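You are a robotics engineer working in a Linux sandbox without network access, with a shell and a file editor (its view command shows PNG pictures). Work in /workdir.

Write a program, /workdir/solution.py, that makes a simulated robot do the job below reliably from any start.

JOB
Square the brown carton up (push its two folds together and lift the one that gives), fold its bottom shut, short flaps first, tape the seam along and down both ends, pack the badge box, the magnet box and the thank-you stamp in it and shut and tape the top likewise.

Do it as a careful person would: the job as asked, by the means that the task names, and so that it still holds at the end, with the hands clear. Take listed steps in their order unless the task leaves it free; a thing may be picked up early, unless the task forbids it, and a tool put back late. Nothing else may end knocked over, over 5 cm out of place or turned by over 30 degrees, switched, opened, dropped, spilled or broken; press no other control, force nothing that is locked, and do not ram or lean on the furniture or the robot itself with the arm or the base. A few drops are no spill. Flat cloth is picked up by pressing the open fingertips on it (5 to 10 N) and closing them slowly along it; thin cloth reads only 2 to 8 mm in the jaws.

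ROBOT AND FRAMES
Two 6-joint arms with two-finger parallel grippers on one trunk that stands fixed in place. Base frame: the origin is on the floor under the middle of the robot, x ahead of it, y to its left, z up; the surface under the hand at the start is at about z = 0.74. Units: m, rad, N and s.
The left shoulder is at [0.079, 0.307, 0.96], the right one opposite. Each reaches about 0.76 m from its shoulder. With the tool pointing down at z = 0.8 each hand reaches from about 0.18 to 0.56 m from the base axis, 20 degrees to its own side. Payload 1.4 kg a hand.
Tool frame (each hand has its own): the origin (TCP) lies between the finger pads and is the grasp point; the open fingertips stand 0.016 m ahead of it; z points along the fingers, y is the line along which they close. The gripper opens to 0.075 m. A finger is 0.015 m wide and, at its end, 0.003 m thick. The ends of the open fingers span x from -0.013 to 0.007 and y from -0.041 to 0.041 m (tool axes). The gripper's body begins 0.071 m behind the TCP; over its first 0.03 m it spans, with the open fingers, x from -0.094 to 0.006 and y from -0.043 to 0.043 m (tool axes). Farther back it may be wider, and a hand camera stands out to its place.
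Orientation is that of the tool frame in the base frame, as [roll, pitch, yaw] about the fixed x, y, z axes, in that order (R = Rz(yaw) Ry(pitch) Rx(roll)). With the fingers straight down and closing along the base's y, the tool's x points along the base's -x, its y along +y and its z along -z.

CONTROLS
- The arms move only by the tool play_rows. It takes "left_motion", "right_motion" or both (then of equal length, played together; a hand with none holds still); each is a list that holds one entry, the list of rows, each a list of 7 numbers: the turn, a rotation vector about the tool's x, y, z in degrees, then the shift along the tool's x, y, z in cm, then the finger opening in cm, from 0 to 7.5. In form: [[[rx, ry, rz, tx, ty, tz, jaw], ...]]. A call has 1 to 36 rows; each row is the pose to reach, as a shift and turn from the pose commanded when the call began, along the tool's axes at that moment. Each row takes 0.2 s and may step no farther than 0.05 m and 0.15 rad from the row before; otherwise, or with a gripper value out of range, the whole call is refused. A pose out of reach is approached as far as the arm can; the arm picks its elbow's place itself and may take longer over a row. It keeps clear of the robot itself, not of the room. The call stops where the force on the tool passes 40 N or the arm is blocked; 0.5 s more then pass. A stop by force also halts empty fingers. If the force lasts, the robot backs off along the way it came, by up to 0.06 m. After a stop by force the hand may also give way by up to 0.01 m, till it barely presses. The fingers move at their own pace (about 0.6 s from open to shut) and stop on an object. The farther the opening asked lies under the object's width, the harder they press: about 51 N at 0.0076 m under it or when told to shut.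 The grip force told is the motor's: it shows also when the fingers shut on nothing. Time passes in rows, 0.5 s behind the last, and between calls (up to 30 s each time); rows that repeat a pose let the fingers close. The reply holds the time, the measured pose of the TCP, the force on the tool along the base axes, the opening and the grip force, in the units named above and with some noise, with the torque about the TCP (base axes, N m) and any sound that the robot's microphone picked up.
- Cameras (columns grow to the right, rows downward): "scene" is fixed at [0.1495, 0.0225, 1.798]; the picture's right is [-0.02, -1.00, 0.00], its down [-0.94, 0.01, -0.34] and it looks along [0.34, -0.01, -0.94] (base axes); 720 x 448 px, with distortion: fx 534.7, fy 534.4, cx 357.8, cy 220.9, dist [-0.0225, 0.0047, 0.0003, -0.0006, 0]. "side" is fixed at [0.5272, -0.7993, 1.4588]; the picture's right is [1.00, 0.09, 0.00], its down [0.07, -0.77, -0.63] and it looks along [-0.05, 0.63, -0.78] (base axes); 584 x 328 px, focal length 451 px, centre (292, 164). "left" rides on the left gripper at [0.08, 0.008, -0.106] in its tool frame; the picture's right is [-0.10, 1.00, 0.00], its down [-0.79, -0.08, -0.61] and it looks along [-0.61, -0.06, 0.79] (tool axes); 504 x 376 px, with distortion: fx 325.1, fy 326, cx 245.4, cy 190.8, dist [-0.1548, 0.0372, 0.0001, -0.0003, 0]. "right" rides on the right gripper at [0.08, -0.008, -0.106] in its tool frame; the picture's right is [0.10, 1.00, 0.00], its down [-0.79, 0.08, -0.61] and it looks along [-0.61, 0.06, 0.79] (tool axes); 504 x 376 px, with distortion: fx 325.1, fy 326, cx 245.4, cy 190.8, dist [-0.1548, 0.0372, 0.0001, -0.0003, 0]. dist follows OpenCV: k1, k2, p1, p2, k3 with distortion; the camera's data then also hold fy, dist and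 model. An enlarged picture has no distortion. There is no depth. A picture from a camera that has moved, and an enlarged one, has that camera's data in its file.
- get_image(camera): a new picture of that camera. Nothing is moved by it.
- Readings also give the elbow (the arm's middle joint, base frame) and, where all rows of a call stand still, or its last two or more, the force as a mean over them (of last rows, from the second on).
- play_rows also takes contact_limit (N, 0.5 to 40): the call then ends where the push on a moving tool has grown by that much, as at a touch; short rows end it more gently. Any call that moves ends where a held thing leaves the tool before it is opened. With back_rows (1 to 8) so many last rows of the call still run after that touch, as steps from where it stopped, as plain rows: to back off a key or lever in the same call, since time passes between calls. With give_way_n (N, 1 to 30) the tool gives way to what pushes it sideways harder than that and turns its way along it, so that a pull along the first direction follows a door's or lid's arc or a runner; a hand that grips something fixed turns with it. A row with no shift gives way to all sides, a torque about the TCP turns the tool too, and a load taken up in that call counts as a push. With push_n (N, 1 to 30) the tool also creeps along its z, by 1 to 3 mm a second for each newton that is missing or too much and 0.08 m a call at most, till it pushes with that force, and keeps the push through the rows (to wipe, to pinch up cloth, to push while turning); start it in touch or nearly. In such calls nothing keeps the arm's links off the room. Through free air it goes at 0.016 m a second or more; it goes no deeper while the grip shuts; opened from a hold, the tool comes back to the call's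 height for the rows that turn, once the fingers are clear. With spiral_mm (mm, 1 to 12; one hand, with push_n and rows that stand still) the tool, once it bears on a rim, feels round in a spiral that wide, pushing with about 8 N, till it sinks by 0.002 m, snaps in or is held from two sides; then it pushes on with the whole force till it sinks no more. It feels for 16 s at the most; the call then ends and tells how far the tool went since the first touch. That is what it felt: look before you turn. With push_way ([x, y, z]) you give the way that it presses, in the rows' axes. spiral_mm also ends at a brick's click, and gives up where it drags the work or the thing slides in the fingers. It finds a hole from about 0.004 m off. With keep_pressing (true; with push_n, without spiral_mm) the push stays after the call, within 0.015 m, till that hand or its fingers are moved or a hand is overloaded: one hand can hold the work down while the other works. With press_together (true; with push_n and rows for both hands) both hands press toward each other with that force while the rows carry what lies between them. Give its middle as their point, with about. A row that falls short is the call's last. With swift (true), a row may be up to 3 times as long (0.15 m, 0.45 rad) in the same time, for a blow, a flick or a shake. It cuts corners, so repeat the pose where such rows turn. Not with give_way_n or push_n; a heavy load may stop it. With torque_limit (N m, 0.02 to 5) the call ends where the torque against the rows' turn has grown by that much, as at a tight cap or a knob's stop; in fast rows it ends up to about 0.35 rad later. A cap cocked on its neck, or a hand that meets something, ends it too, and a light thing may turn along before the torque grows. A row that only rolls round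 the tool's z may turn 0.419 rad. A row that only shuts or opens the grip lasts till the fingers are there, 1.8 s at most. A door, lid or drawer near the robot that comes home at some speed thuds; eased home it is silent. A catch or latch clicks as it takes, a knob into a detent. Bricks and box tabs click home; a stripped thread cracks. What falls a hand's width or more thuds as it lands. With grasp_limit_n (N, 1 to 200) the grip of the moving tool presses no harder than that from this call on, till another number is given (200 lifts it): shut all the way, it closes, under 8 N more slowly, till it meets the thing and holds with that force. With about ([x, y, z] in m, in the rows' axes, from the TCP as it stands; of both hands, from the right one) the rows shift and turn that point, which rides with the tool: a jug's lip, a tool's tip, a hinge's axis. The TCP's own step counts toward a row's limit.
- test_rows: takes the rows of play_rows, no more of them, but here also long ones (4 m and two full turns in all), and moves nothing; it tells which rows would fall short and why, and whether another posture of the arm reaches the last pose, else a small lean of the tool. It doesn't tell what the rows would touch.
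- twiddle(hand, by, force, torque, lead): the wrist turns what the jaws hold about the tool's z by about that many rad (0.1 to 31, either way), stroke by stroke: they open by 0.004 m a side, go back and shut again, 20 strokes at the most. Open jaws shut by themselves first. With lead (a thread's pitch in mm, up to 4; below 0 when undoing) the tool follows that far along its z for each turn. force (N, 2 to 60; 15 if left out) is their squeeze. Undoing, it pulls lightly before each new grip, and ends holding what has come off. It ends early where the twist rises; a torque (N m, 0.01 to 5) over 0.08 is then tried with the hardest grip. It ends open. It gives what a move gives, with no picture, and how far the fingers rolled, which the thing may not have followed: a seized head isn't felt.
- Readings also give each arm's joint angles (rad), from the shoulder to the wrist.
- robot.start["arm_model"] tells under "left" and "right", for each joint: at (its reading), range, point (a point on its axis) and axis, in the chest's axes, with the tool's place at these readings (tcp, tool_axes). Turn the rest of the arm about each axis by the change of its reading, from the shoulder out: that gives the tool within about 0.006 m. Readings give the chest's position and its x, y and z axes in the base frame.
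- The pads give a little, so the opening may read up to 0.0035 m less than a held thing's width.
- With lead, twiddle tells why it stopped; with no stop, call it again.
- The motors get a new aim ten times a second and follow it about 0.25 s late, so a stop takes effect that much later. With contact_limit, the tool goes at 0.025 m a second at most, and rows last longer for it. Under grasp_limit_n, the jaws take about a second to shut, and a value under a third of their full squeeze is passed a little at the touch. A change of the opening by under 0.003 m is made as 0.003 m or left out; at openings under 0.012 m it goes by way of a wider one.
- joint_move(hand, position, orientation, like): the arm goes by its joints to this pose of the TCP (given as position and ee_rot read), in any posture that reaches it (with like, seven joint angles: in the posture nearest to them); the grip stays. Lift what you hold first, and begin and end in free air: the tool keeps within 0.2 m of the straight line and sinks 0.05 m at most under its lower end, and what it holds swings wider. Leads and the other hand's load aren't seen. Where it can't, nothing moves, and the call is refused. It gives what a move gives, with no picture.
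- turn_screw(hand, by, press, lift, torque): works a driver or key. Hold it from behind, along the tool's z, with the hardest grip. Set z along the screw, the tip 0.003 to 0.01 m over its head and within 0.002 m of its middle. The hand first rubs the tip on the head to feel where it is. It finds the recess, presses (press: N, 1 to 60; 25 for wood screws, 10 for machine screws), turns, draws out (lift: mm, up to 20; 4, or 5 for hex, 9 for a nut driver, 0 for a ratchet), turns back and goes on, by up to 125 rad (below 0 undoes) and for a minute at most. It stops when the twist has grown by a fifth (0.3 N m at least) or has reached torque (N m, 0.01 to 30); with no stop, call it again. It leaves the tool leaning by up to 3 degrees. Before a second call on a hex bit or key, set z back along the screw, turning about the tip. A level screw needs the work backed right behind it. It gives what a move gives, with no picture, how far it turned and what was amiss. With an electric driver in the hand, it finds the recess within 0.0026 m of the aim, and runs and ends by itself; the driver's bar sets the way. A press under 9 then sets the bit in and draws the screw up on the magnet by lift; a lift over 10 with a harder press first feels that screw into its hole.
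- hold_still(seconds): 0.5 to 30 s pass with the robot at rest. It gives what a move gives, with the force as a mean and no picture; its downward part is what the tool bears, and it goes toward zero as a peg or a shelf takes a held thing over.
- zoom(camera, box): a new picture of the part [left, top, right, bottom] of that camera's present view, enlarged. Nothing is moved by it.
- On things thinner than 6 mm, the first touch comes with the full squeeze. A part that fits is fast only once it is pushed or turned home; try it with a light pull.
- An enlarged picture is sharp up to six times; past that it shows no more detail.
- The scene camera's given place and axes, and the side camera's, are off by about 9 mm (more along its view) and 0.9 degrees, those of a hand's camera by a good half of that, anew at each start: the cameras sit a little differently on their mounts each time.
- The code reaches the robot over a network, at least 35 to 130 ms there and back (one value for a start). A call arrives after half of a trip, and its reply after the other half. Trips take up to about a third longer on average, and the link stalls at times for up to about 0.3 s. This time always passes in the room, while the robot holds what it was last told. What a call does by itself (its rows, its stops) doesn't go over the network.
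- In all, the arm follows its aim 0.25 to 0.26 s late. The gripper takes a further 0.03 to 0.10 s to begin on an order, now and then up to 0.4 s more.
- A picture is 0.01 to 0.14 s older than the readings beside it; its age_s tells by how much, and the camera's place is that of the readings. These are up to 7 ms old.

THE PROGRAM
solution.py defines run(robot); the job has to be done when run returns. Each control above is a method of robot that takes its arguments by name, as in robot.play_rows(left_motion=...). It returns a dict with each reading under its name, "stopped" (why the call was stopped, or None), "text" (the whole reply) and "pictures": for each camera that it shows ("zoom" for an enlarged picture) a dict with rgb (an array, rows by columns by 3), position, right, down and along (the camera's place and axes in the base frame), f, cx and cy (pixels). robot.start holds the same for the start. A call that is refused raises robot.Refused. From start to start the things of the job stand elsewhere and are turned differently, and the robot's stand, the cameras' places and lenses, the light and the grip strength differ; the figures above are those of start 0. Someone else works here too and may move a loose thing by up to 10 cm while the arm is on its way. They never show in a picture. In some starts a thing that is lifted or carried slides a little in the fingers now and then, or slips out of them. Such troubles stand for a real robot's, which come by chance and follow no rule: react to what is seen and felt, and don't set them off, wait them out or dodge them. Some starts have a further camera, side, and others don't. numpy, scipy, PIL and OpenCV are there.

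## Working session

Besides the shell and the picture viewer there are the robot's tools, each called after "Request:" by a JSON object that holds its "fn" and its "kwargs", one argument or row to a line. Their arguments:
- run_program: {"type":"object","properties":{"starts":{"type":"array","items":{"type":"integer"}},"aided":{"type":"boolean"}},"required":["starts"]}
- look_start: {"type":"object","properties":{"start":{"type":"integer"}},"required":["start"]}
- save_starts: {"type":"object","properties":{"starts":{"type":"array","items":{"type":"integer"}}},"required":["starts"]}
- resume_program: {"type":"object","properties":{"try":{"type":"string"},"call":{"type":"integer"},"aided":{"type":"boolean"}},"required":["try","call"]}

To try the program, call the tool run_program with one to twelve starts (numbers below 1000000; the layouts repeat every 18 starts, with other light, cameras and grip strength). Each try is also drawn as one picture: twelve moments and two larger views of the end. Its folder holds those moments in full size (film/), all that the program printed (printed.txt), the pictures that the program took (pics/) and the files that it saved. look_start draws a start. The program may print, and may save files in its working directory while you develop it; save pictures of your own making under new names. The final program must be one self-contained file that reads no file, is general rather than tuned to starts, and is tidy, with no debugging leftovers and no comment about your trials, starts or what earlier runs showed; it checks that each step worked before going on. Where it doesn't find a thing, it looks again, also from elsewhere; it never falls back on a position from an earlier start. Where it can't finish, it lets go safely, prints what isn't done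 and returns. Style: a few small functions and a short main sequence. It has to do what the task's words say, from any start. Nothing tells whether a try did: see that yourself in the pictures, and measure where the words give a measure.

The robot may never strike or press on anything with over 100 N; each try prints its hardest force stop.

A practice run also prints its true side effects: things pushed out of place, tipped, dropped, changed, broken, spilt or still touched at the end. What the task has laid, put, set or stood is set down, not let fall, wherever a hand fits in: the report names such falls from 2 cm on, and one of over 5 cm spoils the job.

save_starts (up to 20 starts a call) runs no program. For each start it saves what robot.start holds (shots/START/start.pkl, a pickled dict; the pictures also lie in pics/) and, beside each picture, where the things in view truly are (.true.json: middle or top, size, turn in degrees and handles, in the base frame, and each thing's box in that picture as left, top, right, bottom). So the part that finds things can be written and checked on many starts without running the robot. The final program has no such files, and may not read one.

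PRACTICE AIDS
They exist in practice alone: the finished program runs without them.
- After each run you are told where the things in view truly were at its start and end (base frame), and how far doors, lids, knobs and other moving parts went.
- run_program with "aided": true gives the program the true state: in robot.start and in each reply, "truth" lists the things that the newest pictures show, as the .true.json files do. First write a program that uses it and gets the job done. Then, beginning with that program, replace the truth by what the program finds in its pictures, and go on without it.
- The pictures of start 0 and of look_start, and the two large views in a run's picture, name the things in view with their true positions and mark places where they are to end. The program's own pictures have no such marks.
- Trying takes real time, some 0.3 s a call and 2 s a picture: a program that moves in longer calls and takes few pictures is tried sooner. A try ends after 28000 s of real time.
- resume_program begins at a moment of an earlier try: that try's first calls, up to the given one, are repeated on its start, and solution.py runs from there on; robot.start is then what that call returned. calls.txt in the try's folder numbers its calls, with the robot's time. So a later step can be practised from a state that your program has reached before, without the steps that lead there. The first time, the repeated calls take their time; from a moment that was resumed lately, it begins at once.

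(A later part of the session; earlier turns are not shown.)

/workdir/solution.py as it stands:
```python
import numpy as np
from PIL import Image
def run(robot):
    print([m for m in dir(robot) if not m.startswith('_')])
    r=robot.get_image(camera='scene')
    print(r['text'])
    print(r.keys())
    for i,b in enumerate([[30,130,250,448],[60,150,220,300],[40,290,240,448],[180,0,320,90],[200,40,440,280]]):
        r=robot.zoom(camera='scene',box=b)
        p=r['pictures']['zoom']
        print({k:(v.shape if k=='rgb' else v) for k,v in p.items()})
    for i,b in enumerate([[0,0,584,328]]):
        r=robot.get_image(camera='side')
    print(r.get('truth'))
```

```bash
cd /workdir; ls -R runs/002_start12; head -c 2500 runs/002_start12/printed.txt; cat runs/002_start12/calls.txt
```

```text
runs/002_start12:
calls.txt
film
film.png
pics
printed.txt
solution.py

runs/002_start12/film:
00_0s.png
01_0s.png
02_0s.png
03_0s.png
04_0s.png
05_0s.png
06_0s.png
07_0s.png
08_0s.png
09_1s.png
10_1s.png
11_1s.png

runs/002_start12/pics:
000_left.json
000_left.png
000_right.json
000_right.png
000_scene.json
000_scene.png
000_side.json
000_side.png
001_scene.json
001_scene.png
002_zoom.json
002_zoom.png
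003_zoom.json
003_zoom.png
004_zoom.json
004_zoom.png
005_zoom.json
005_zoom.png
006_zoom.json
006_zoom.png
007_side.json
007_side.png
['Refused', 'start']
taken
dict_keys(['stopped', 'text', 'taken', 'truth', 'pictures'])
{'position': array([0.5129, 0.118 , 1.8333]), 'right': array([-0.9345,  0.3561,  0.    ]), 'down': array([ 0.3495,  0.9172, -0.1912]), 'along': array([-0.0681, -0.1786, -0.9816]), 'f': 828.7, 'cx': 521.1, 'cy': 128.5, 'age_s': 0.12, 'rgb': (450, 720, 3)}
{'position': array([0.5129, 0.118 , 1.8333]), 'right': array([-0.9345,  0.3561,  0.    ]), 'down': array([ 0.3495,  0.9172, -0.1912]), 'along': array([-0.0681, -0.1786, -0.9816]), 'f': 1761.2, 'cx': 1011.7, 'cy': 212.8, 'age_s': 0.11, 'rgb': (450, 720, 3)}
{'position': array([0.5129, 0.118 , 1.8333]), 'right': array([-0.9345,  0.3561,  0.    ]), 'down': array([ 0.3495,  0.9172, -0.1912]), 'along': array([-0.0681, -0.1786, -0.9816]), 'f': 1662.5, 'cx': 976.6, 'cy': -194.7, 'age_s': 0.11, 'rgb': (450, 720, 3)}
{'position': array([0.5129, 0.118 , 1.8333]), 'right': array([-0.9345,  0.3561,  0.    ]), 'down': array([ 0.3495,  0.9172, -0.1912]), 'along': array([-0.0681, -0.1786, -0.9816]), 'f': 2921.9, 'cx': 895.2, 'cy': 1098.9, 'age_s': 0.134, 'rgb': (450, 720, 3)}
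{'position': array([0.5129, 0.118 , 1.8333]), 'right': array([-0.9345,  0.3561,  0.    ]), 'down': array([ 0.3495,  0.9172, -0.1912]), 'along': array([-0.0681, -0.1786, -0.9816]), 'f': 1103.4, 'cx': 430.7, 'cy': 339.3, 'age_s': 0.124, 'rgb': (450, 720, 3)}
[{'name': 'brown carton', 'centre': [0.426, -0.145, 0.742], 'size': [0.22, 0.101, 0.004], 'yaw': -75.0, 'tilt': 0, 'foot_top_z': [0.74, 0.743]}, {'name': 'badge box', 'centre': [0.31, 0.207, 0.755], 'size': [0.075, 0.05, 0.03], 'yaw': 26.0, 'tilt': 0, 'foot_top_z': [0.74, 0.77]}, {'name': 'brown carton inside', 'top': [0.383, -0.156, 0.818], 'size': [0.208, 0.138], 'yaw': -75.0}, {'name': 'magnet box', 'centre': [0.451, 0.061, 0.757], 'size': [0.085, 0.045, 0.035], 'yaw': 89.0, 'tilt': 0, 'foot_top_z': [0.74, 0.775]}, {'name': 'thank-you stamp', 'centre': [0.601, 0.12, 0.752], 'size': [0.06, 0.04, 0.025], 'yaw': 119.0, 'tilt': 0, 'foot_top_z': [0.74, 0.765]}, {'name': 'brown carton left bottom flap', 'centre': [0.335, -0.132, 0.748], 'handles': [[0.313, -0.163, 0.749]], 'moves': 'turns', 'axis': [0.25, -0.97, 0.03], 'pivot': [0.372, -0.123, 0.748], 'now': 0.0, 'shut_open': [90.0, 0.0]}, {'name': 'brown carton front bottom flap', 'centre': [0.341, -0.167, 0.742], 'handles': [[0.303, -0.14, 0.742]], 'moves': 'turns', 'axis': [-0.25, 0.97, 0.0], 'pivot': [0.377, -0.158, 0.742], 'now': 0.0, 'shut_open': [90.0, 0.0]1 0.1 s get_image
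2 0.2 s zoom
3 0.3 s zoom
4 0.4 s zoom
5 0.5 s zoom
6 0.6 s zoom
7 0.6 s get_image
```

View /workdir/runs/002_start12/pics/003_zoom.png

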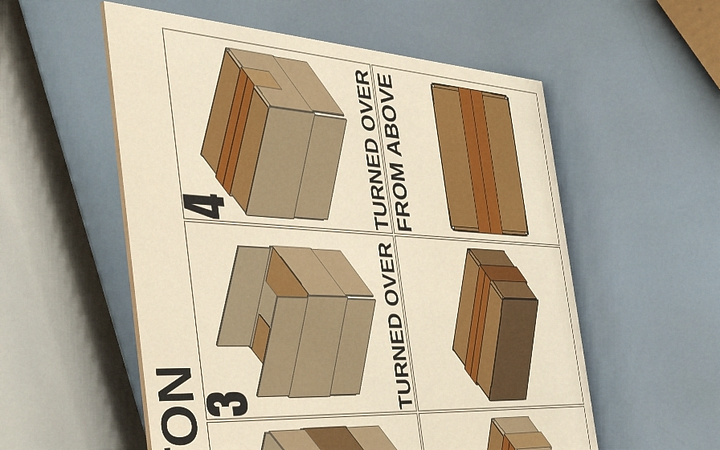

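View /workdir/runs/002_start12/pics/004_zoom.png

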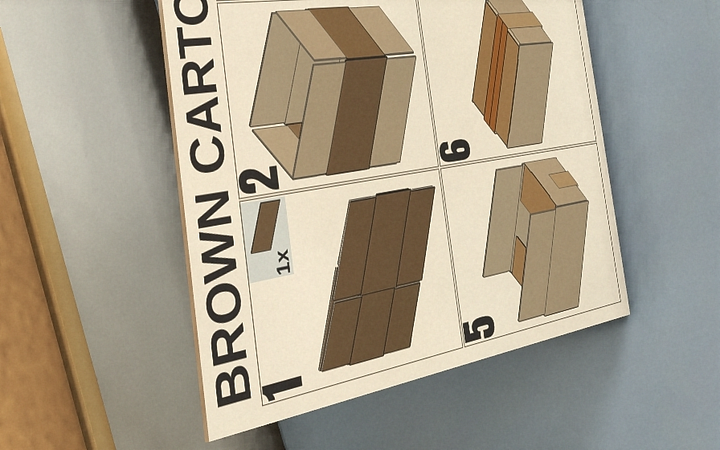

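View /workdir/runs/002_start12/pics/005_zoom.png

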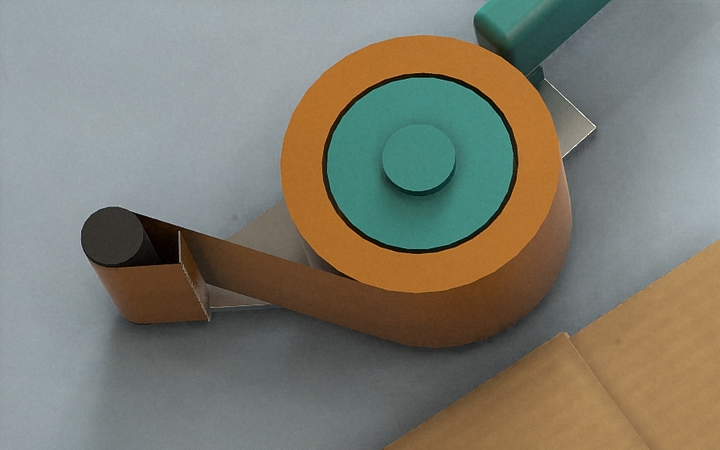

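View /workdir/runs/002_start12/film.png

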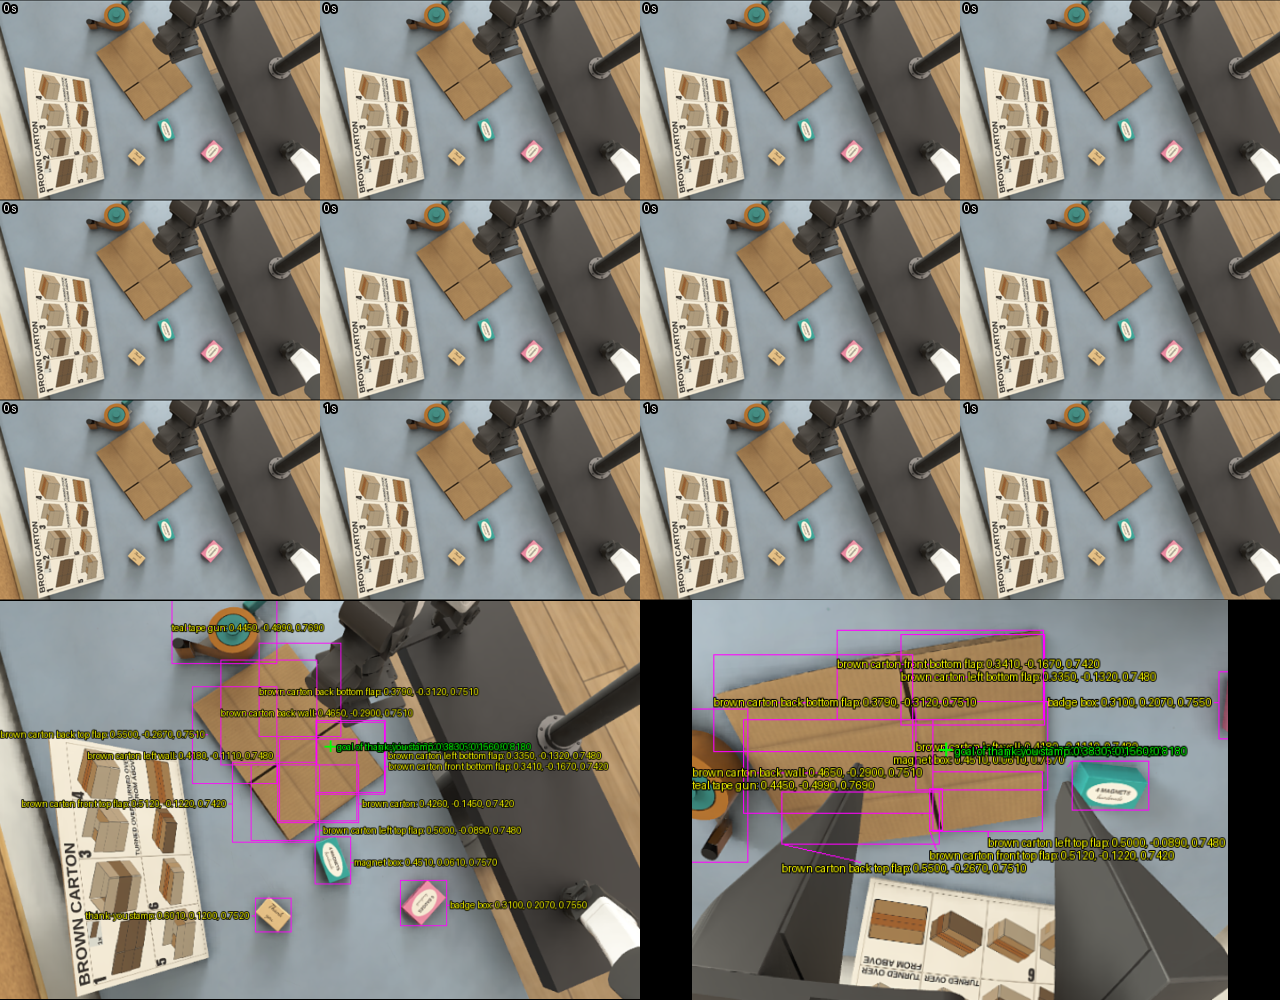

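```bash
cd /workdir; mkdir -p dev; cat > dev/base.py <<'EOF'
import numpy as np, json, pickle, time
from scipy.spatial.transform import Rotation as Rot
np.set_printoptions(precision=4,suppress=True,linewidth=200)
def rv(v): return Rot.from_rotvec(v).as_matrix()
def logr(R): return Rot.from_matrix(R).as_rotvec()
def rpy(a): return Rot.from_euler('xyz',a).as_matrix()
def unit(v): v=np.asarray(v,float); return v/np.linalg.norm(v)
def frame(z,y):
    z=unit(z); y=np.asarray(y,float); y=unit(y-z*(y@z)); return np.column_stack([np.cross(y,z),y,z])
EOF
cat > dev/e1.py <<'EOF'
def run(robot):
    s=robot.start
    cmd={h:(np.array(s[h+'_position']),rpy(s[h+'_ee_rot'])) for h in('left','right')}
    def go(h,p,R,jaw=7.5,**k):
        p0,R0=cmd[h]; p=np.array(p,float)
        w=logr(R0.T@R); d=R0.T@(p-p0)
        n=int(max(np.linalg.norm(w)/0.13,np.linalg.norm(d)/0.04))+1
        rows=[list(np.degrees(w)*i/n)+list(100*d*i/n)+[jaw] for i in range(1,n+1)]
        t=time.time()
        r=robot.play_rows(**{h+'_motion':[rows]},**k)
        cmd[h]=(p,R)
        print('cmd',p,'n',n,'dt',time.time()-t,'err',np.array(r[h+'_position'])-p,np.degrees(logr(rpy(r[h+'_ee_rot'])@R.T)))
        return r
    D=frame([0,0,-1],[0,1,0])
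    r=go('right',[0.45,-0.5,0.95],D)
    print(r['text']); print({k:v for k,v in r.items() if k not in('text','pictures','truth')}); print(list(r['pictures']))
    r=go('right',[0.45,-0.5,0.95],D)
    print(r['text'])
    r=robot.hold_still(seconds=1); print(r['text'])
    r=robot.test_rows(right_motion=[[[0,0,0,-30,0,0,7.5]]]); print(r)
    r=go('right',[0.54,-0.48,0.88],D)
    r=robot.zoom(camera='right',box=[120,0,400,210])
    r=robot.joint_move(hand='right',position=[0.5,-0.42,0.86],orientation=list(Rot.from_matrix(frame([0.3,-0.6,-1],[0,1,0])).as_euler('xyz')))
    print(r['text'])
    robot.get_image(camera='right')
    robot.get_image(camera='side')
EOF
cat dev/base.py dev/e1.py > solution.py
```

```text
(no output)
```

Request:
{"fn": "run_program", "kwargs": {
  "starts": [0]
}}

```text
start 0: the program ran to its end; ended at 7 s after 9 calls; force stops 0; side effects: none; picture: runs/003_start0/film.png
truly, at the start (base frame, m): badge box middle [0.318, 0.043, 0.755], turned 7.0 degrees; brown carton inside top [0.403, -0.206, 0.818], turned -91.0 degrees; magnet box middle [0.606, -0.003, 0.757], turned 60.0 degrees; thank-you stamp middle [0.43, -0.009, 0.752], turned -129.0 degrees; brown carton back bottom flap middle [0.356, -0.356, 0.751], turned to 0.0 degrees (shut 90.0, open 0.0); brown carton front bottom flap middle [0.358, -0.206, 0.742], turned to 0.0 degrees (shut 90.0, open 0.0); brown carton right bottom flap middle [0.36, -0.391, 0.744], turned to -0.0 degrees (shut 90.0, open 0.0); brown carton back wall middle [0.445, -0.357, 0.751], turned to 178.0 degrees (shut 90.0, open 0.0); brown carton left bottom flap middle [0.363, -0.171, 0.748], turned to 0.0 degrees (shut 90.0, open 0.0); brown carton right wall middle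 [0.445, -0.392, 0.744], turned to 2.0 degrees (shut 90.0, open 0.0); brown carton left wall middle [0.448, -0.172, 0.748], turned to 2.0 degrees (shut 90.0, open 0.0); brown carton back top flap middle [0.534, -0.358, 0.751], turned to 0.0 degrees (shut 90.0, open 0.0); brown carton front top flap middle [0.536, -0.208, 0.742], turned to 0.0 degrees (shut 90.0, open 0.0); brown carton left top flap middle [0.533, -0.173, 0.748], turned to 0.0 degrees (shut 90.0, open 0.0); teal tape gun middle [0.487, -0.532, 0.769], turned -9.0 degrees
truly, at the end (base frame, m): badge box middle [0.318, 0.043, 0.755], turned 7.0 degrees; brown carton inside top [0.403, -0.206, 0.818], turned -91.0 degrees; magnet box middle [0.606, -0.003, 0.757], turned 60.0 degrees; thank-you stamp middle [0.43, -0.009, 0.752], turned -129.0 degrees; brown carton right top flap middle [0.53, -0.393, 0.744], turned to -0.0 degrees (shut 90.0, open 0.0); brown carton right wall middle [0.445, -0.392, 0.744], turned to 2.0 degrees (shut 90.0, open 0.0); brown carton back top flap middle [0.534, -0.358, 0.751], turned to 0.0 degrees (shut 90.0, open 0.0); brown carton back wall middle [0.445, -0.357, 0.751], turned to 178.0 degrees (shut 90.0, open 0.0); teal tape gun middle [0.487, -0.532, 0.769], turned -9.0 degrees; brown carton right bottom flap middle [0.36, -0.391, 0.744], turned to -0.0 degrees (shut 90.0, open 0.0); brown carton back bottom flap middle [0.356, -0.356, 0.751], turned to 0.0 degrees (shut 90.0, open 0.0); brown carton front top flap middle [0.536, -0.208, 0.742], turned to 0.0 degrees (shut 90.0, open 0.0); brown carton left top flap middle [0.533, -0.173, 0.748], turned to 0.0 degrees (shut 90.0, open 0.0); brown carton left wall middle [0.448, -0.172, 0.748], turned to 2.0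 degrees (shut 90.0, open 0.0); brown carton front bottom flap middle [0.358, -0.206, 0.742], turned to 0.0 degrees (shut 90.0, open 0.0); brown carton left bottom flap middle [0.363, -0.171, 0.748], turned to 0.0 degrees (shut 90.0, open 0.0)
truly, parts that move: brown carton back bottom flap turns from 90 (shut) to 0 (open) degrees: 0 at the start, 0 to 0 on the way, 0 at the end; brown carton front bottom flap turns from 90 (shut) to 0 (open) degrees: 0 at the start, 0 to 0 on the way, 0 at the end; brown carton right bottom flap turns from 90 (shut) to 0 (open) degrees: -0 at the start, -0 to -0 on the way, -0 at the end; brown carton back wall turns from 90 (shut) to 0 (open) degrees: 178 at the start, 178 to 178 on the way, 178 at the end; brown carton left bottom flap turns from 90 (shut) to 0 (open) degrees: 0 at the start, 0 to 0 on the way, 0 at the end; brown carton right wall turns from 90 (shut) to 0 (open) degrees: 2 at the start, 2 to 2 on the way, 2 at the end; brown carton left wall turns from 90 (shut) to 0 (open) degrees: 2 at the start, 2 to 2 on the way, 2 at the end; brown carton back top flap turns from 90 (shut) to 0 (open) degrees: 0 at the start, 0 to 0 on the way, 0 at the end
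 0.318, 1.2218]
right_position: [0.443, -0.4805, 0.955]
right_ee_rot: [-3.14, 0.03, 3.13]
right_ft_force: [-3.1, 2.0, -1.8]
right_mean force: [-3.52, 1.8, -1.34]
right_moment: [0.01, -0.06, -0.02]
right_finger_gap: 0.075
right_gripper_force: 0.0
right_joint angles: [-0.405, 0.806, 0.0, 0.791, 1.517, 1.562, -0.391]
right_elbow: [0.2541, -0.3829, 1.143]
right joints allow a turn about the tool's z of: [0.349, -1.571]
chest position: [-0.0, -0.0002, 0.9599]
chest axes: [[1.0, 0.0, 0.0], [0.0, 1.0, 0.0], [0.0, 0.0, 1.0]]
time: 4.3
left_position: [0.2951, 0.401, 0.9495]
left_ee_rot: [3.131, -0.038, -3.126]
left_ft_force: [0.2, -0.5, 0.1]
left_mean force: [-0.01, -0.12, 0.2]
left_moment: [-0.02, 0.0, 0.01]
left_finger_gap: 0.075
left_gripper_force: 0.1
left_joint angles: [-0.337, 0.133, 0.0, 1.813, 1.229, 1.593, -0.321]
left_elbow: [0.1122, 0.318, 1.2218]
right_position: [0.4431, -0.4805, 0.955]
right_ee_rot: [-3.14, 0.03, 3.13]
right_ft_force: [-3.2, 1.1, -0.1]
right_mean force: [-3.79, 1.7, -1.17]
right_moment: [0.02, 0.01, -0.03]
right_finger_gap: 0.075
right_gripper_force: 0.0
right_joint angles: [-0.405, 0.806, 0.0, 0.789, 1.517, 1.562, -0.391]
right_elbow: [0.2541, -0.3829, 1.143]
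chest position: [-0.0, -0.0002, 0.9599]
chest axes: [[1.0, 0.0, 0.0], [0.0, 1.0, 0.0], [0.0, 0.0, 1.0]]
{'stopped': None, 'text': 'right hand would fall short: row 1 (row 1: joint 4 at its end (1 is at the shoulder); short by 0.298 m and 0.0 rad; no clear posture reaches the last pose from here)', 'right hand would fall short': 'row 1 (row 1: joint 4 at its end (1 is at the shoulder); short by 0.298 m and 0.0 rad; no clear posture reaches the last pose from here)', 'pictures': {}}
cmd [ 0.54 -0.48  0.88] n 3 dt 0.6052834987640381 err [-0.0813  0.0008  0.0574] [ 0.2067 -1.0312  0.0931]
time: 6.8
left_position: [0.2951, 0.401, 0.9494]
left_ee_rot: [3.131, -0.038, -3.126]
left_ft_force: [-0.7, 0.0, 0.3]
left_moment: [0.01, -0.02, 0.0]
left_finger_gap: 0.075
left_gripper_force: 0.1
left_joint angles: [-0.337, 0.133, 0.0, 1.813, 1.229, 1.593, -0.321]
left_elbow: [0.1122, 0.318, 1.2218]
right_position: [0.4874, -0.4137, 0.8425]
right_ee_rot: [-2.661, 0.202, -3.121]
right_ft_force: [3.7, 0.2, 0.7]
right_moment: [0.07, 0.03, 0.0]
right_finger_gap: 0.075
right_gripper_force: 0.0
right_joint angles: [-0.084, 0.695, 0.0, 1.504, 0.689, 2.028, -0.113]
right_elbow: [0.2482, -0.3161, 1.1631]
chest position: [-0.0, -0.0002, 0.9599]
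chest axes: [[1.0, 0.0, 0.0], [0.0, 1.0, 0.0], [0.0, 0.0, 1.0]]
```

```bash
cd /workdir; d=$(ls -d runs/* | tail -1); cat $d/calls.txt; ls $d/pics | grep png; cat $d/printed.txt | head -70
```

```text
1 1.8 s play_rows
2 2.6 s play_rows
3 4.3 s hold_still
4 4.4 s test_rows
5 5.2 s play_rows
6 5.3 s zoom
7 6.8 s joint_move
8 6.9 s get_image
9 7.0 s get_image
000_left.png
000_right.png
000_scene.png
000_side.png
007_zoom.png
009_right.png
010_side.png
cmd [ 0.45 -0.5   0.95] n 6 dt 1.361668348312378 err [-0.0035  0.0184  0.0047] [-0.3998 -2.5176 -1.0161]
time: 1.8
left_position: [0.2952, 0.401, 0.9495]
left_ee_rot: [3.131, -0.038, -3.126]
left_ft_force: [-0.1, -0.5, -0.1]
left_moment: [0.03, -0.01, -0.01]
left_finger_gap: 0.075
left_gripper_force: 0.1
left_joint angles: [-0.337, 0.133, 0.0, 1.813, 1.229, 1.593, -0.321]
left_elbow: [0.1122, 0.318, 1.2218]
right_position: [0.4465, -0.4816, 0.9547]
right_ee_rot: [-3.135, 0.044, 3.124]
right_ft_force: [-4.0, 1.3, -1.3]
right_moment: [-0.01, -0.05, 0.0]
right_finger_gap: 0.075
right_gripper_force: 0.1
right_joint angles: [-0.405, 0.806, 0.0, 0.791, 1.501, 1.562, -0.386]
right_elbow: [0.253, -0.3829, 1.1428]
right hand out of reach, approached as far as the arm can: row 6 (row 6: joint 4 at its end (1 is at the shoulder); short by 0.018 m and 0.0 rad)
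right joints allow a turn about the tool's z of: [0.349, -1.571]
chest position: [-0.0, -0.0002, 0.9599]
chest axes: [[1.0, 0.0, 0.0], [0.0, 1.0, 0.0], [0.0, 0.0, 1.0]]
{'stopped': None, 'time': 1.8, 'left_position': [0.2952, 0.401, 0.9495], 'left_ee_rot': [3.131, -0.038, -3.126], 'left_ft_force': [-0.1, -0.5, -0.1], 'left_moment': [0.03, -0.01, -0.01], 'left_finger_gap': 0.075, 'left_gripper_force': 0.1, 'left_joint angles': [-0.337, 0.133, 0.0, 1.813, 1.229, 1.593, -0.321], 'left_elbow': [0.1122, 0.318, 1.2218], 'right_position': [0.4465, -0.4816, 0.9547], 'right_ee_rot': [-3.135, 0.044, 3.124], 'right_ft_force': [-4.0, 1.3, -1.3], 'right_moment': [-0.01, -0.05, 0.0], 'right_finger_gap': 0.075, 'right_gripper_force': 0.1, 'right_joint angles': [-0.405, 0.806, 0.0, 0.791, 1.501, 1.562, -0.386], 'right_elbow': [0.253, -0.3829, 1.1428], 'right hand out of reach, approached as far as the arm can': 'row 6 (row 6: joint 4 at its end (1 is at the shoulder); short by 0.018 m and 0.0 rad)', "right joints allow a turn about the tool's z of": [0.349, -1.571], 'chest position': [-0.0, -0.0002, 0.9599], 'chest axes': [[1.0, 0.0, 0.0], [0.0, 1.0, 0.0], [0.0, 0.0, 1.0]]}
[]
cmd [ 0.45 -0.5   0.95] n 1 dt 0.6123504638671875 err [-0.007   0.0195  0.005 ] [-0.1012 -1.7183 -0.6655]
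time: 2.6
left_position: [0.2951, 0.401, 0.9495]
left_ee_rot: [3.131, -0.038, -3.126]
left_ft_force: [-0.5, -0.2, -0.2]
left_mean force: [0.28, -0.12, 0.14]
left_moment: [-0.03, -0.02, 0.01]
left_finger_gap: 0.075
left_gripper_force: 0.0
left_joint angles: [-0.337, 0.133, 0.0, 1.813, 1.229, 1.593, -0.321]
left_elbow: [0.1122, 0.318, 1.2218]
right_position: [0.443, -0.4805, 0.955]
right_ee_rot: [-3.14, 0.03, 3.13]
right_ft_force: [-3.1, 2.0, -1.8]
right_mean force: [-3.52, 1.8, -1.34]
right_moment: [0.01, -0.06, -0.02]
right_finger_gap: 0.075
right_gripper_force: 0.0
right_joint angles: [-0.405, 0.806, 0.0, 0.791, 1.517, 1.562, -0.391]
right_elbow: [0.2541, -0.3829, 1.143]
right joints allow a turn about the tool's z of: [0.349, -1.571]
chest position: [-0.0, -0.0002, 0.9599]
chest axes: [[1.0, 0.0, 0.0], [0.0, 1.0, 0.0], [0.0, 0.0, 1.0]]
time: 4.3
left_position: [0.2951, 0.401, 0.9495]
left_ee_rot: [3.131, -0.038, -3.126]
left_ft_force: [0.2, -0.5, 0.1]
left_mean force: [-0.01, -0.12, 0.2]
left_moment: [-0.02, 0.0, 0.01]
left_finger_gap: 0.075
left_gripper_force: 0.1
left_joint angles: [-0.337, 0.133, 0.0, 1.813, 1.229, 1.593, -0.321]
left_elbow: [0.1122, 0.318, 1.2218]
right_position: [0.4431, -0.4805, 0.955]
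right_ee_rot: [-3.14, 0.03, 3.13]
right_ft_force: [-3.2, 1.1, -0.1]
right_mean force: [-3.79, 1.7, -1.17]
right_moment: [0.02, 0.01, -0.03]
right_finger_gap: 0.075
right_gripper_force: 0.0
right_joint angles: [-0.405, 0.806, 0.0, 0.789, 1.517, 1.562, -0.391]
right_elbow: [0.2541, -0.3829, 1.143]
chest position: [-0.0, -0.0002, 0.9599]
chest axes: [[1.0, 0.0, 0.0], [0.0, 1.0, 0.0], [0.0, 0.0, 1.0]]
{'stopped': None, 'text': 'right hand would fall short: row 1 (row 1: joint 4 at its end (1 is at the shoulder); short by 0.298 m and 0.0 rad; no clear posture reaches the last pose from here)', 'right hand would fall short': 'row 1 (row 1: joint 4 at its end (1 is at the shoulder); short by 0.298 m and 0.0 rad; no clear posture reaches the last pose from here)', 'pictures': {}}
cmd [ 0.54 -0.48  0.88] n 3 dt 0.6052834987640381 err [-0.0813  0.0008  0.0574] [ 0.2067 -1.0312  0.0931]
```

```bash
cd /workdir; cat > dev/t_kin.py <<'EOF'
exec(open('dev/base.py').read())
for st in [0,5,9]:
  s=pickle.load(open(f'shots/{st}/start.pkl','rb'))
  for h in ('left','right'):
    m=s['arm_model'][h]
    idx=[0,1,3,4,5,6]
    at=np.array(m['at'])[idx]; P=np.array(m['point'])[idx]; A=np.array(m['axis'])[idx]
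    # bring to zero config
    R=np.eye(3); t=np.zeros(3); P0=[];A0=[]
    for i in range(6):
        a=unit(R@A[i]); p=R@P[i]+t
        P0.append(p);A0.append(a)
        Ri=rv(-a*at[i]); R=Ri@R; t=Ri@(t-p)+p
    print(st,h); print(np.array(P0)); print(np.array(A0)); print(R@np.array(m['tcp'])+t); print(R@np.array(m['tool_axes']).T)
    if st>0: break
EOF
python3 dev/t_kin.py
```

```text
0 left
[[ 0.06    0.3    -0.0409]
 [ 0.08    0.3     0.    ]
 [ 0.08    0.3     0.264 ]
 [ 0.02    0.3     0.509 ]
 [-0.0196  0.3001  0.583 ]
 [ 0.02    0.2648  0.5829]]
[[ 0.      0.     -1.    ]
 [ 0.0001  1.      0.    ]
 [ 0.0001  1.      0.    ]
 [ 0.0001  1.      0.    ]
 [-1.      0.0001 -0.0001]
 [ 0.0001  1.     -0.0001]]
[0.064  0.1337 0.5829]
[[ 1.     -0.     -0.0001]
 [-0.      0.     -1.    ]
 [ 0.0001  1.      0.0001]]
0 right
[[ 0.06   -0.3    -0.0409]
 [ 0.08   -0.3     0.    ]
 [ 0.08   -0.3     0.264 ]
 [ 0.0201 -0.2999  0.509 ]
 [-0.0195 -0.3     0.5829]
 [ 0.02   -0.2647  0.5829]]
[[ 0.      0.      1.    ]
 [ 0.      1.      0.    ]
 [ 0.      1.     -0.    ]
 [ 0.      1.     -0.    ]
 [ 1.     -0.     -0.0001]
 [-0.      1.     -0.0001]]
[ 0.064  -0.1337  0.5829]
[[ 1.     -0.0002 -0.    ]
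 [ 0.     -0.0001  1.    ]
 [-0.0002 -1.     -0.0001]]
5 left
[[ 0.06    0.3    -0.0409]
 [ 0.08    0.2999  0.    ]
 [ 0.08    0.2999  0.2639]
 [ 0.0199  0.2999  0.509 ]
 [-0.0196  0.3     0.583 ]
 [ 0.02    0.2647  0.583 ]]
[[ 0.      0.     -1.    ]
 [ 0.      1.      0.    ]
 [ 0.      1.     -0.    ]
 [ 0.      1.     -0.    ]
 [-1.      0.0001 -0.0001]
 [ 0.0001  1.      0.    ]]
[0.0639 0.1337 0.583 ]
[[ 1.     -0.0001 -0.0001]
 [-0.0001 -0.     -1.    ]
 [ 0.0001  1.     -0.    ]]
9 left
[[ 0.06    0.3    -0.0409]
 [ 0.08    0.3     0.    ]
 [ 0.08    0.3     0.264 ]
 [ 0.02    0.3     0.509 ]
 [-0.0195  0.3     0.583 ]
 [ 0.02    0.2646  0.583 ]]
[[ 0.      0.     -1.    ]
 [-0.0001  1.      0.    ]
 [-0.0001  1.      0.    ]
 [-0.0001  1.     -0.    ]
 [-1.     -0.0002  0.    ]
 [-0.0002  1.     -0.    ]]
[0.064  0.1337 0.583 ]
[[ 1.     -0.      0.0002]
 [ 0.0002  0.0001 -1.    ]
 [-0.      1.      0.    ]]
```

View /workdir/runs/003_start0/pics/007_zoom.png

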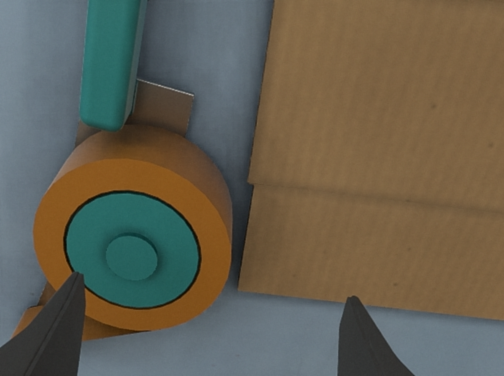

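View /workdir/runs/003_start0/pics/009_right.png

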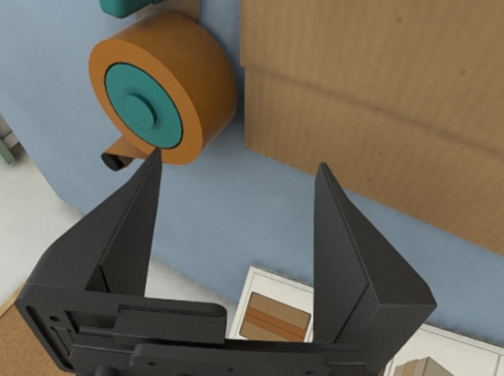

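```bash
cd /workdir; cat > dev/base.py <<'EOF'
import numpy as np, json, pickle, time
from scipy.spatial.transform import Rotation as Rot
np.set_printoptions(precision=4,suppress=True,linewidth=200)
X,Y,Z=np.eye(3)
D2R=np.pi/180
def rv(v): return Rot.from_rotvec(v).as_matrix()
def logr(R): return Rot.from_matrix(R).as_rotvec()
def rpy(a): return Rot.from_euler('xyz',a).as_matrix()
def unit(v): v=np.asarray(v,float); return v/np.linalg.norm(v)
def frame(z,y):
    z=unit(z); y=np.asarray(y,float); y=unit(y-z*(y@z)); return np.column_stack([np.cross(y,z),y,z])
def Rx(a): c,s=np.cos(a),np.sin(a); return np.array([[1,0,0],[0,c,-s],[0,s,c]])
def Ry(a): c,s=np.cos(a),np.sin(a); return np.array([[c,0,s],[0,1,0],[-s,0,c]])
def Rz(a): c,s=np.cos(a),np.sin(a); return np.array([[c,-s,0],[s,c,0],[0,0,1]])
QLO=np.array([-2.583,-1.536,0.035,-1.536,0.035,-2.059]); QHI=np.array([3.019,2.059,3.054,1.536,3.107,2.059])
MIR=np.diag([1.,-1,1]); T0=np.array([[1.,0,0],[0,0,1],[0,-1,0]])
def fk(h,q,links=False):
    R=Rz(q[0]); p0=np.array([0.06,-0.3,0.96]); p1=p0+R@[0.02,0,0]; ax=[Z,R[:,1],R[:,1],R[:,1]]
    R=R@Ry(q[1]); p2=p1+R@[0,0,0.264]
    R=R@Ry(q[2]); p3=p2+R@[-0.06,0,0.245]
    R=R@Ry(q[3]); w=p3+R@[0,0,0.074]; ax.append(R[:,0])
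    R=R@Rx(q[4]); ax.append(R[:,1]); R=R@Ry(q[5])@T0
    p=w+R@[0.044,0,0.1663]
    P=np.array([p0,p1,p2,p3,w,w]); ax=np.array(ax)
    if h=='left': p=MIR@p; R=MIR@R@MIR; P=P@MIR; ax=-ax@MIR
    return (p,R,P,ax) if links else (p,R)
def ik(h,p,R):
    p=np.asarray(p,float)
    if h=='left': p=MIR@p; R=MIR@R@MIR
    w=p-R@[0.044,0,0.1663]-[0.06,-0.3,0.96]
    q1=np.arctan2(w[1],w[0]); M=Rz(-q1)@R; z=M[:,2]
    q5=np.arccos(np.clip(z[1],-1,1)); s=np.arctan2(z[0],z[2])
    if s<-1.0: s+=2*np.pi
    N=(Ry(s)@Rx(q5)).T@M@T0.T; q6=np.arctan2(N[0,2],N[0,0])
    a=np.hypot(w[0],w[1])-0.02-0.074*np.sin(s); b=w[2]-0.074*np.cos(s)
    l1=0.264; l2=np.hypot(0.06,0.245); d=np.hypot(a,b)
    c=(d*d-l1*l1-l2*l2)/(2*l1*l2); e=np.arccos(np.clip(c,-1,1))
    q2=np.arctan2(a,b)-np.arctan2(l2*np.sin(e),l1+l2*np.cos(e)); q3=e+np.arctan2(0.06,0.245)
    q=np.array([q1,q2,q3,s-q2-q3,q5,q6])
    m=min((q-QLO).min(),(QHI-q).min(),(l1+l2-d)*20)
    return q,m
def jq(r,h): return np.array(r[h+'_joint angles'])[[0,1,3,4,5,6]]
EOF
cat > dev/t_kin.py <<'EOF'
exec(open('dev/base.py').read())
for st in [0,5,9]:
  s=pickle.load(open(f'shots/{st}/start.pkl','rb'))
  for h in ('left','right'):
    q=jq(s,h); p,R=fk(h,q)
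    print(p-s[h+'_position'],np.degrees(logr(R@rpy(s[h+'_ee_rot']).T)), ik(h,p,R)[0]-q)
for tilt in (0,20,45,70,90,105):
    print('tilt',tilt)
    for z in (0.76,0.8,0.85,0.9,0.95,1.0,1.05,1.1,1.2):
        R=frame([np.sin(tilt*D2R),0,-np.cos(tilt*D2R)],Y)
        ok=[x for x in np.arange(0.1,0.9,0.01) if ik('right',[x,-0.3,z],R)[1]>0.03]
        print(' z',z,(round(min(ok),2),round(max(ok),2)) if ok else None,end='')
    print()
EOF
python3 dev/t_kin.py | sed 's/np.float64//g'
```

```text
[-0.0001  0.     -0.0001] [-0.0629  0.0226  0.0159] [ 0. -0.  0.  0.  0.  0.]
[-0.0001  0.0001  0.0001] [ 0.0781 -0.0028 -0.0333] [-0. -0. -0.  0.  0. -0.]
[-0.0004  0.0003 -0.0001] [ 0.0325  0.0497 -0.0315] [ 0. -0.  0.  0.  0. -0.]
[-0.0002  0.0003 -0.0004] [0.0167 0.1478 0.0227] [ 0.  0.  0. -0.  0.  0.]
[-0.0001 -0.0003 -0.0004] [-0.0552  0.1638  0.0185] [-0.  0. -0.  0.  0.  0.]
[ 0.0002 -0.0007 -0.0004] [ 0.0263  0.0249 -0.1496] [ 0. -0.  0.  0.  0.  0.]
tilt 0
 z 0.76 ((0.12), (0.54)) z 0.8 ((0.1), (0.54)) z 0.85 ((0.1), (0.53)) z 0.9 ((0.1), (0.51)) z 0.95 ((0.1), (0.47)) z 1.0 ((0.17), (0.4)) z 1.05 None z 1.1 None z 1.2 None
tilt 20
 z 0.76 ((0.21), (0.63)) z 0.8 ((0.17), (0.62)) z 0.85 ((0.1), (0.61)) z 0.9 ((0.1), (0.6)) z 0.95 ((0.1), (0.58)) z 1.0 ((0.13), (0.55)) z 1.05 ((0.18), (0.5)) z 1.1 ((0.27), (0.4)) z 1.2 None
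tilt 45
 z 0.76 ((0.32), (0.73)) z 0.8 ((0.31), (0.73)) z 0.85 ((0.2), (0.72)) z 0.9 ((0.18), (0.71)) z 0.95 ((0.15), (0.69)) z 1.0 ((0.15), (0.67)) z 1.05 ((0.15), (0.64)) z 1.1 ((0.15), (0.6)) z 1.2 ((0.25), (0.48))
tilt 70
 z 0.76 ((0.48), (0.79)) z 0.8 ((0.44), (0.8)) z 0.85 ((0.39), (0.8)) z 0.9 ((0.36), (0.8)) z 0.95 ((0.27), (0.79)) z 1.0 ((0.24), (0.77)) z 1.05 ((0.21), (0.75)) z 1.1 ((0.21), (0.73)) z 1.2 ((0.21), (0.65))
tilt 90
 z 0.76 ((0.65), (0.81)) z 0.8 ((0.63), (0.82)) z 0.85 ((0.6), (0.83)) z 0.9 ((0.54), (0.83)) z 0.95 ((0.41), (0.83)) z 1.0 ((0.36), (0.82)) z 1.05 ((0.29), (0.81)) z 1.1 ((0.25), (0.8)) z 1.2 ((0.23), (0.74))
tilt 105
 z 0.76 ((0.73), (0.78)) z 0.8 ((0.73), (0.8)) z 0.85 ((0.71), (0.82)) z 0.9 ((0.69), (0.83)) z 0.95 ((0.65), (0.83)) z 1.0 ((0.59), (0.83)) z 1.05 ((0.39), (0.83)) z 1.1 ((0.3), (0.82)) z 1.2 ((0.24), (0.78))
```

```bash
cd /workdir; cat > dev/rig.py <<'EOF'
HANDS=('left','right')
def lerp(a,b,t):
    return (a[0]+(b[0]-a[0])*t, a[1]@rv(logr(a[1].T@b[1])*t))
class Rig:
    def __init__(s,robot):
        s.robot=robot; s.r=robot.start; s.log=[]; s.n=0
        try:
            s.cmd={h:s.pose(h) for h in HANDS}; s.jaw={h:s.r[h+'_finger_gap']*100 for h in HANDS}
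        except KeyError:
            s.r=robot.hold_still(seconds=0.5)
            s.cmd={h:s.pose(h) for h in HANDS}; s.jaw={h:s.r[h+'_finger_gap']*100 for h in HANDS}
    def pose(s,h): return np.array(s.r[h+'_position']),rpy(s.r[h+'_ee_rot'])
    def force(s,h): return np.array(s.r.get(h+'_mean force',s.r[h+'_ft_force']))
    def note(s,r,tag=''):
        s.r=r; s.n+=1
        s.log.append(dict(r={k:v for k,v in r.items() if k!='pictures'},cmd=dict(s.cmd),tag=tag))
        for k,v in r.items():
            if k=='stopped' and v or isinstance(v,str) and k not in('text','stopped') or 'sound' in k: print('  !!',k,v)
        return r
    def play(s,paths,step=0.04,turn=0.12,hold=0,**k):
        """paths: hand -> list of (p,R[,jaw]) way points, the same count for each hand"""
        n=len(next(iter(paths.values()))); rows={h:[] for h in paths}; last=dict(s.cmd); jaw=dict(s.jaw)
        for i in range(n):
            m=1
            for h,P in paths.items():
                m=max(m,int(np.ceil(max(np.linalg.norm(np.array(P[i][0])-last[h][0])/step,np.linalg.norm(logr(last[h][1].T@P[i][1]))/turn))))
            for h,P in paths.items():
                g=(np.array(P[i][0],float),P[i][1])
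                if len(P[i])>2 and P[i][2] is not None: jaw[h]=P[i][2]
                rows[h]+=[lerp(last[h],g,j/m)+(jaw[h],) for j in range(1,m+1)]; last[h]=g
        for h in rows:
            rows[h]+=[rows[h][-1]]*hold
            mm=min(ik(h,p,R)[1] for p,R,_ in rows[h])
            if mm<0.0: print('  ?? unreachable',h,round(mm,3),[ik(h,p,R)[0] for p,R,_ in rows[h] if ik(h,p,R)[1]==mm][0])
        N=len(rows[h])
        for a in range(0,N,36):
            kw={}
            for h in rows:
                p0,R0=s.cmd[h]
                kw[h+'_motion']=[[[float(x) for x in (*np.degrees(logr(R0.T@R)),*(100*R0.T@(p-p0)),np.clip(j,0,7.5))] for p,R,j in rows[h][a:a+36]]]
            r=s.robot.play_rows(**kw,**k)
            for h in rows:
                p,R,j=rows[h][a:a+36][-1]; s.cmd[h]=(p,R); s.jaw[h]=j
            s.note(r)
            if r['stopped']:
                for h in rows: s.cmd[h]=s.pose(h)
                break
        return r
    def go(s,h,p,R=None,jaw=None,**k):
        return s.play({h:[(p,s.cmd[h][1] if R is None else R,jaw)]},**k)
    def jump(s,h,p,R):
        r=s.robot.joint_move(hand=h,position=[float(x) for x in p],orientation=[float(x) for x in Rot.from_matrix(R).as_euler('xyz')])
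        s.cmd[h]=(np.array(p,float),R); return s.note(r)
    def err(s,h,p=None,R=None):
        a=s.pose(h); return a[0]-(s.cmd[h][0] if p is None else p), logr(a[1]@(s.cmd[h][1] if R is None else R).T)
    def settle(s,h,p,R,n=2,gain=0.8):
        for i in range(n):
            e,w=s.err(h,p,R)
            if np.linalg.norm(e)<0.0015 and np.linalg.norm(w)<0.015: break
            s.go(h,s.cmd[h][0]-gain*e,rv(-gain*w)@s.cmd[h][1])
    def show(s,tag,hands=HANDS):
        print(tag,'t',s.r['time'])
        for h in hands:
            e,w=s.err(h); print('   ',h[0],'p',s.pose(h)[0],'e',np.round(e*1000,1),np.round(np.degrees(w),1),'F',s.force(h),'M',np.array(s.r[h+'_moment']),'gap',s.r[h+'_finger_gap'],s.r[h+'_gripper_force'])
    def pic(s,cam,box=None):
        r=s.robot.get_image(camera=cam) if box is None else s.robot.zoom(camera=cam,box=[int(b) for b in box])
        if 'truth' in r: s.T={t['name'].replace('brown carton','c').strip():t for t in r['truth']}; s.log.append(dict(truth=r['truth'],tag='pic'))
        return r['pictures'][cam if box is None else 'zoom']
    def save(s): pickle.dump(s.log,open('log.pkl','wb'))
def truth(r): return {t['name'].replace('brown carton','c').strip():t for t in r.get('truth',[])}
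def angles(T): return ' '.join(f"{k[2:].replace(' flap','').replace('bottom','B').replace('top','T').replace(' ','')}={t['now']:.0f}" for k,t in sorted(T.items()) if 'now' in t)
EOF
cat > dev/e2.py <<'EOF'
def run(robot):
    g=Rig(robot); rng=np.random.default_rng(0)
    for i in range(14):
        P={}
        for h in HANDS:
            sg=1 if h=='left' else -1
            while True:
                p=np.array([rng.uniform(.28,.5),sg*rng.uniform(.15,.4),rng.uniform(.88,1.0)])
                R=rv(rng.normal(size=3)*0.3)@frame([0.2,0,-1],Y)
                if min(ik(h,*lerp(g.cmd[h],(p,R),t))[1] for t in np.linspace(0.1,1,10))>0.05: break
            P[h]=[(p,R)]
        g.play(P)
        def sh(tag):
            print(tag,*[np.round(np.degrees(jq(g.r,h)-ik(h,*g.cmd[h])[0]),1) for h in HANDS],*[np.round(g.err(h)[0]*1000,1) for h in HANDS])
        sh('a')
        if i%2==0:
            g.note(robot.hold_still(seconds=1)); sh('h')
        for k in range(3):
            Q={}
            for h in HANDS:
                e,w=g.err(h,*P[h][0]); Q[h]=[(g.cmd[h][0]-e,rv(-w)@g.cmd[h][1])]
            g.play(Q)
            print('   c',*[(np.round(g.err(h,*P[h][0])[0]*1000,1),np.round(np.degrees(g.err(h,*P[h][0])[1]),1)) for h in HANDS])
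    # look at the grippers
    g.jump('right',[0.45,-0.1,1.0],frame([1,0.6,0],[0,0,1]))
    g.jump('left',[0.42,0.2,1.0],frame([0.3,-1,-0.2],[1,0,0]))
    g.pic('scene'); g.pic('side'); g.pic('left'); g.pic('right')
    g.save()
EOF
cat dev/base.py dev/rig.py dev/e2.py > solution.py
```

```text
(no output)
```

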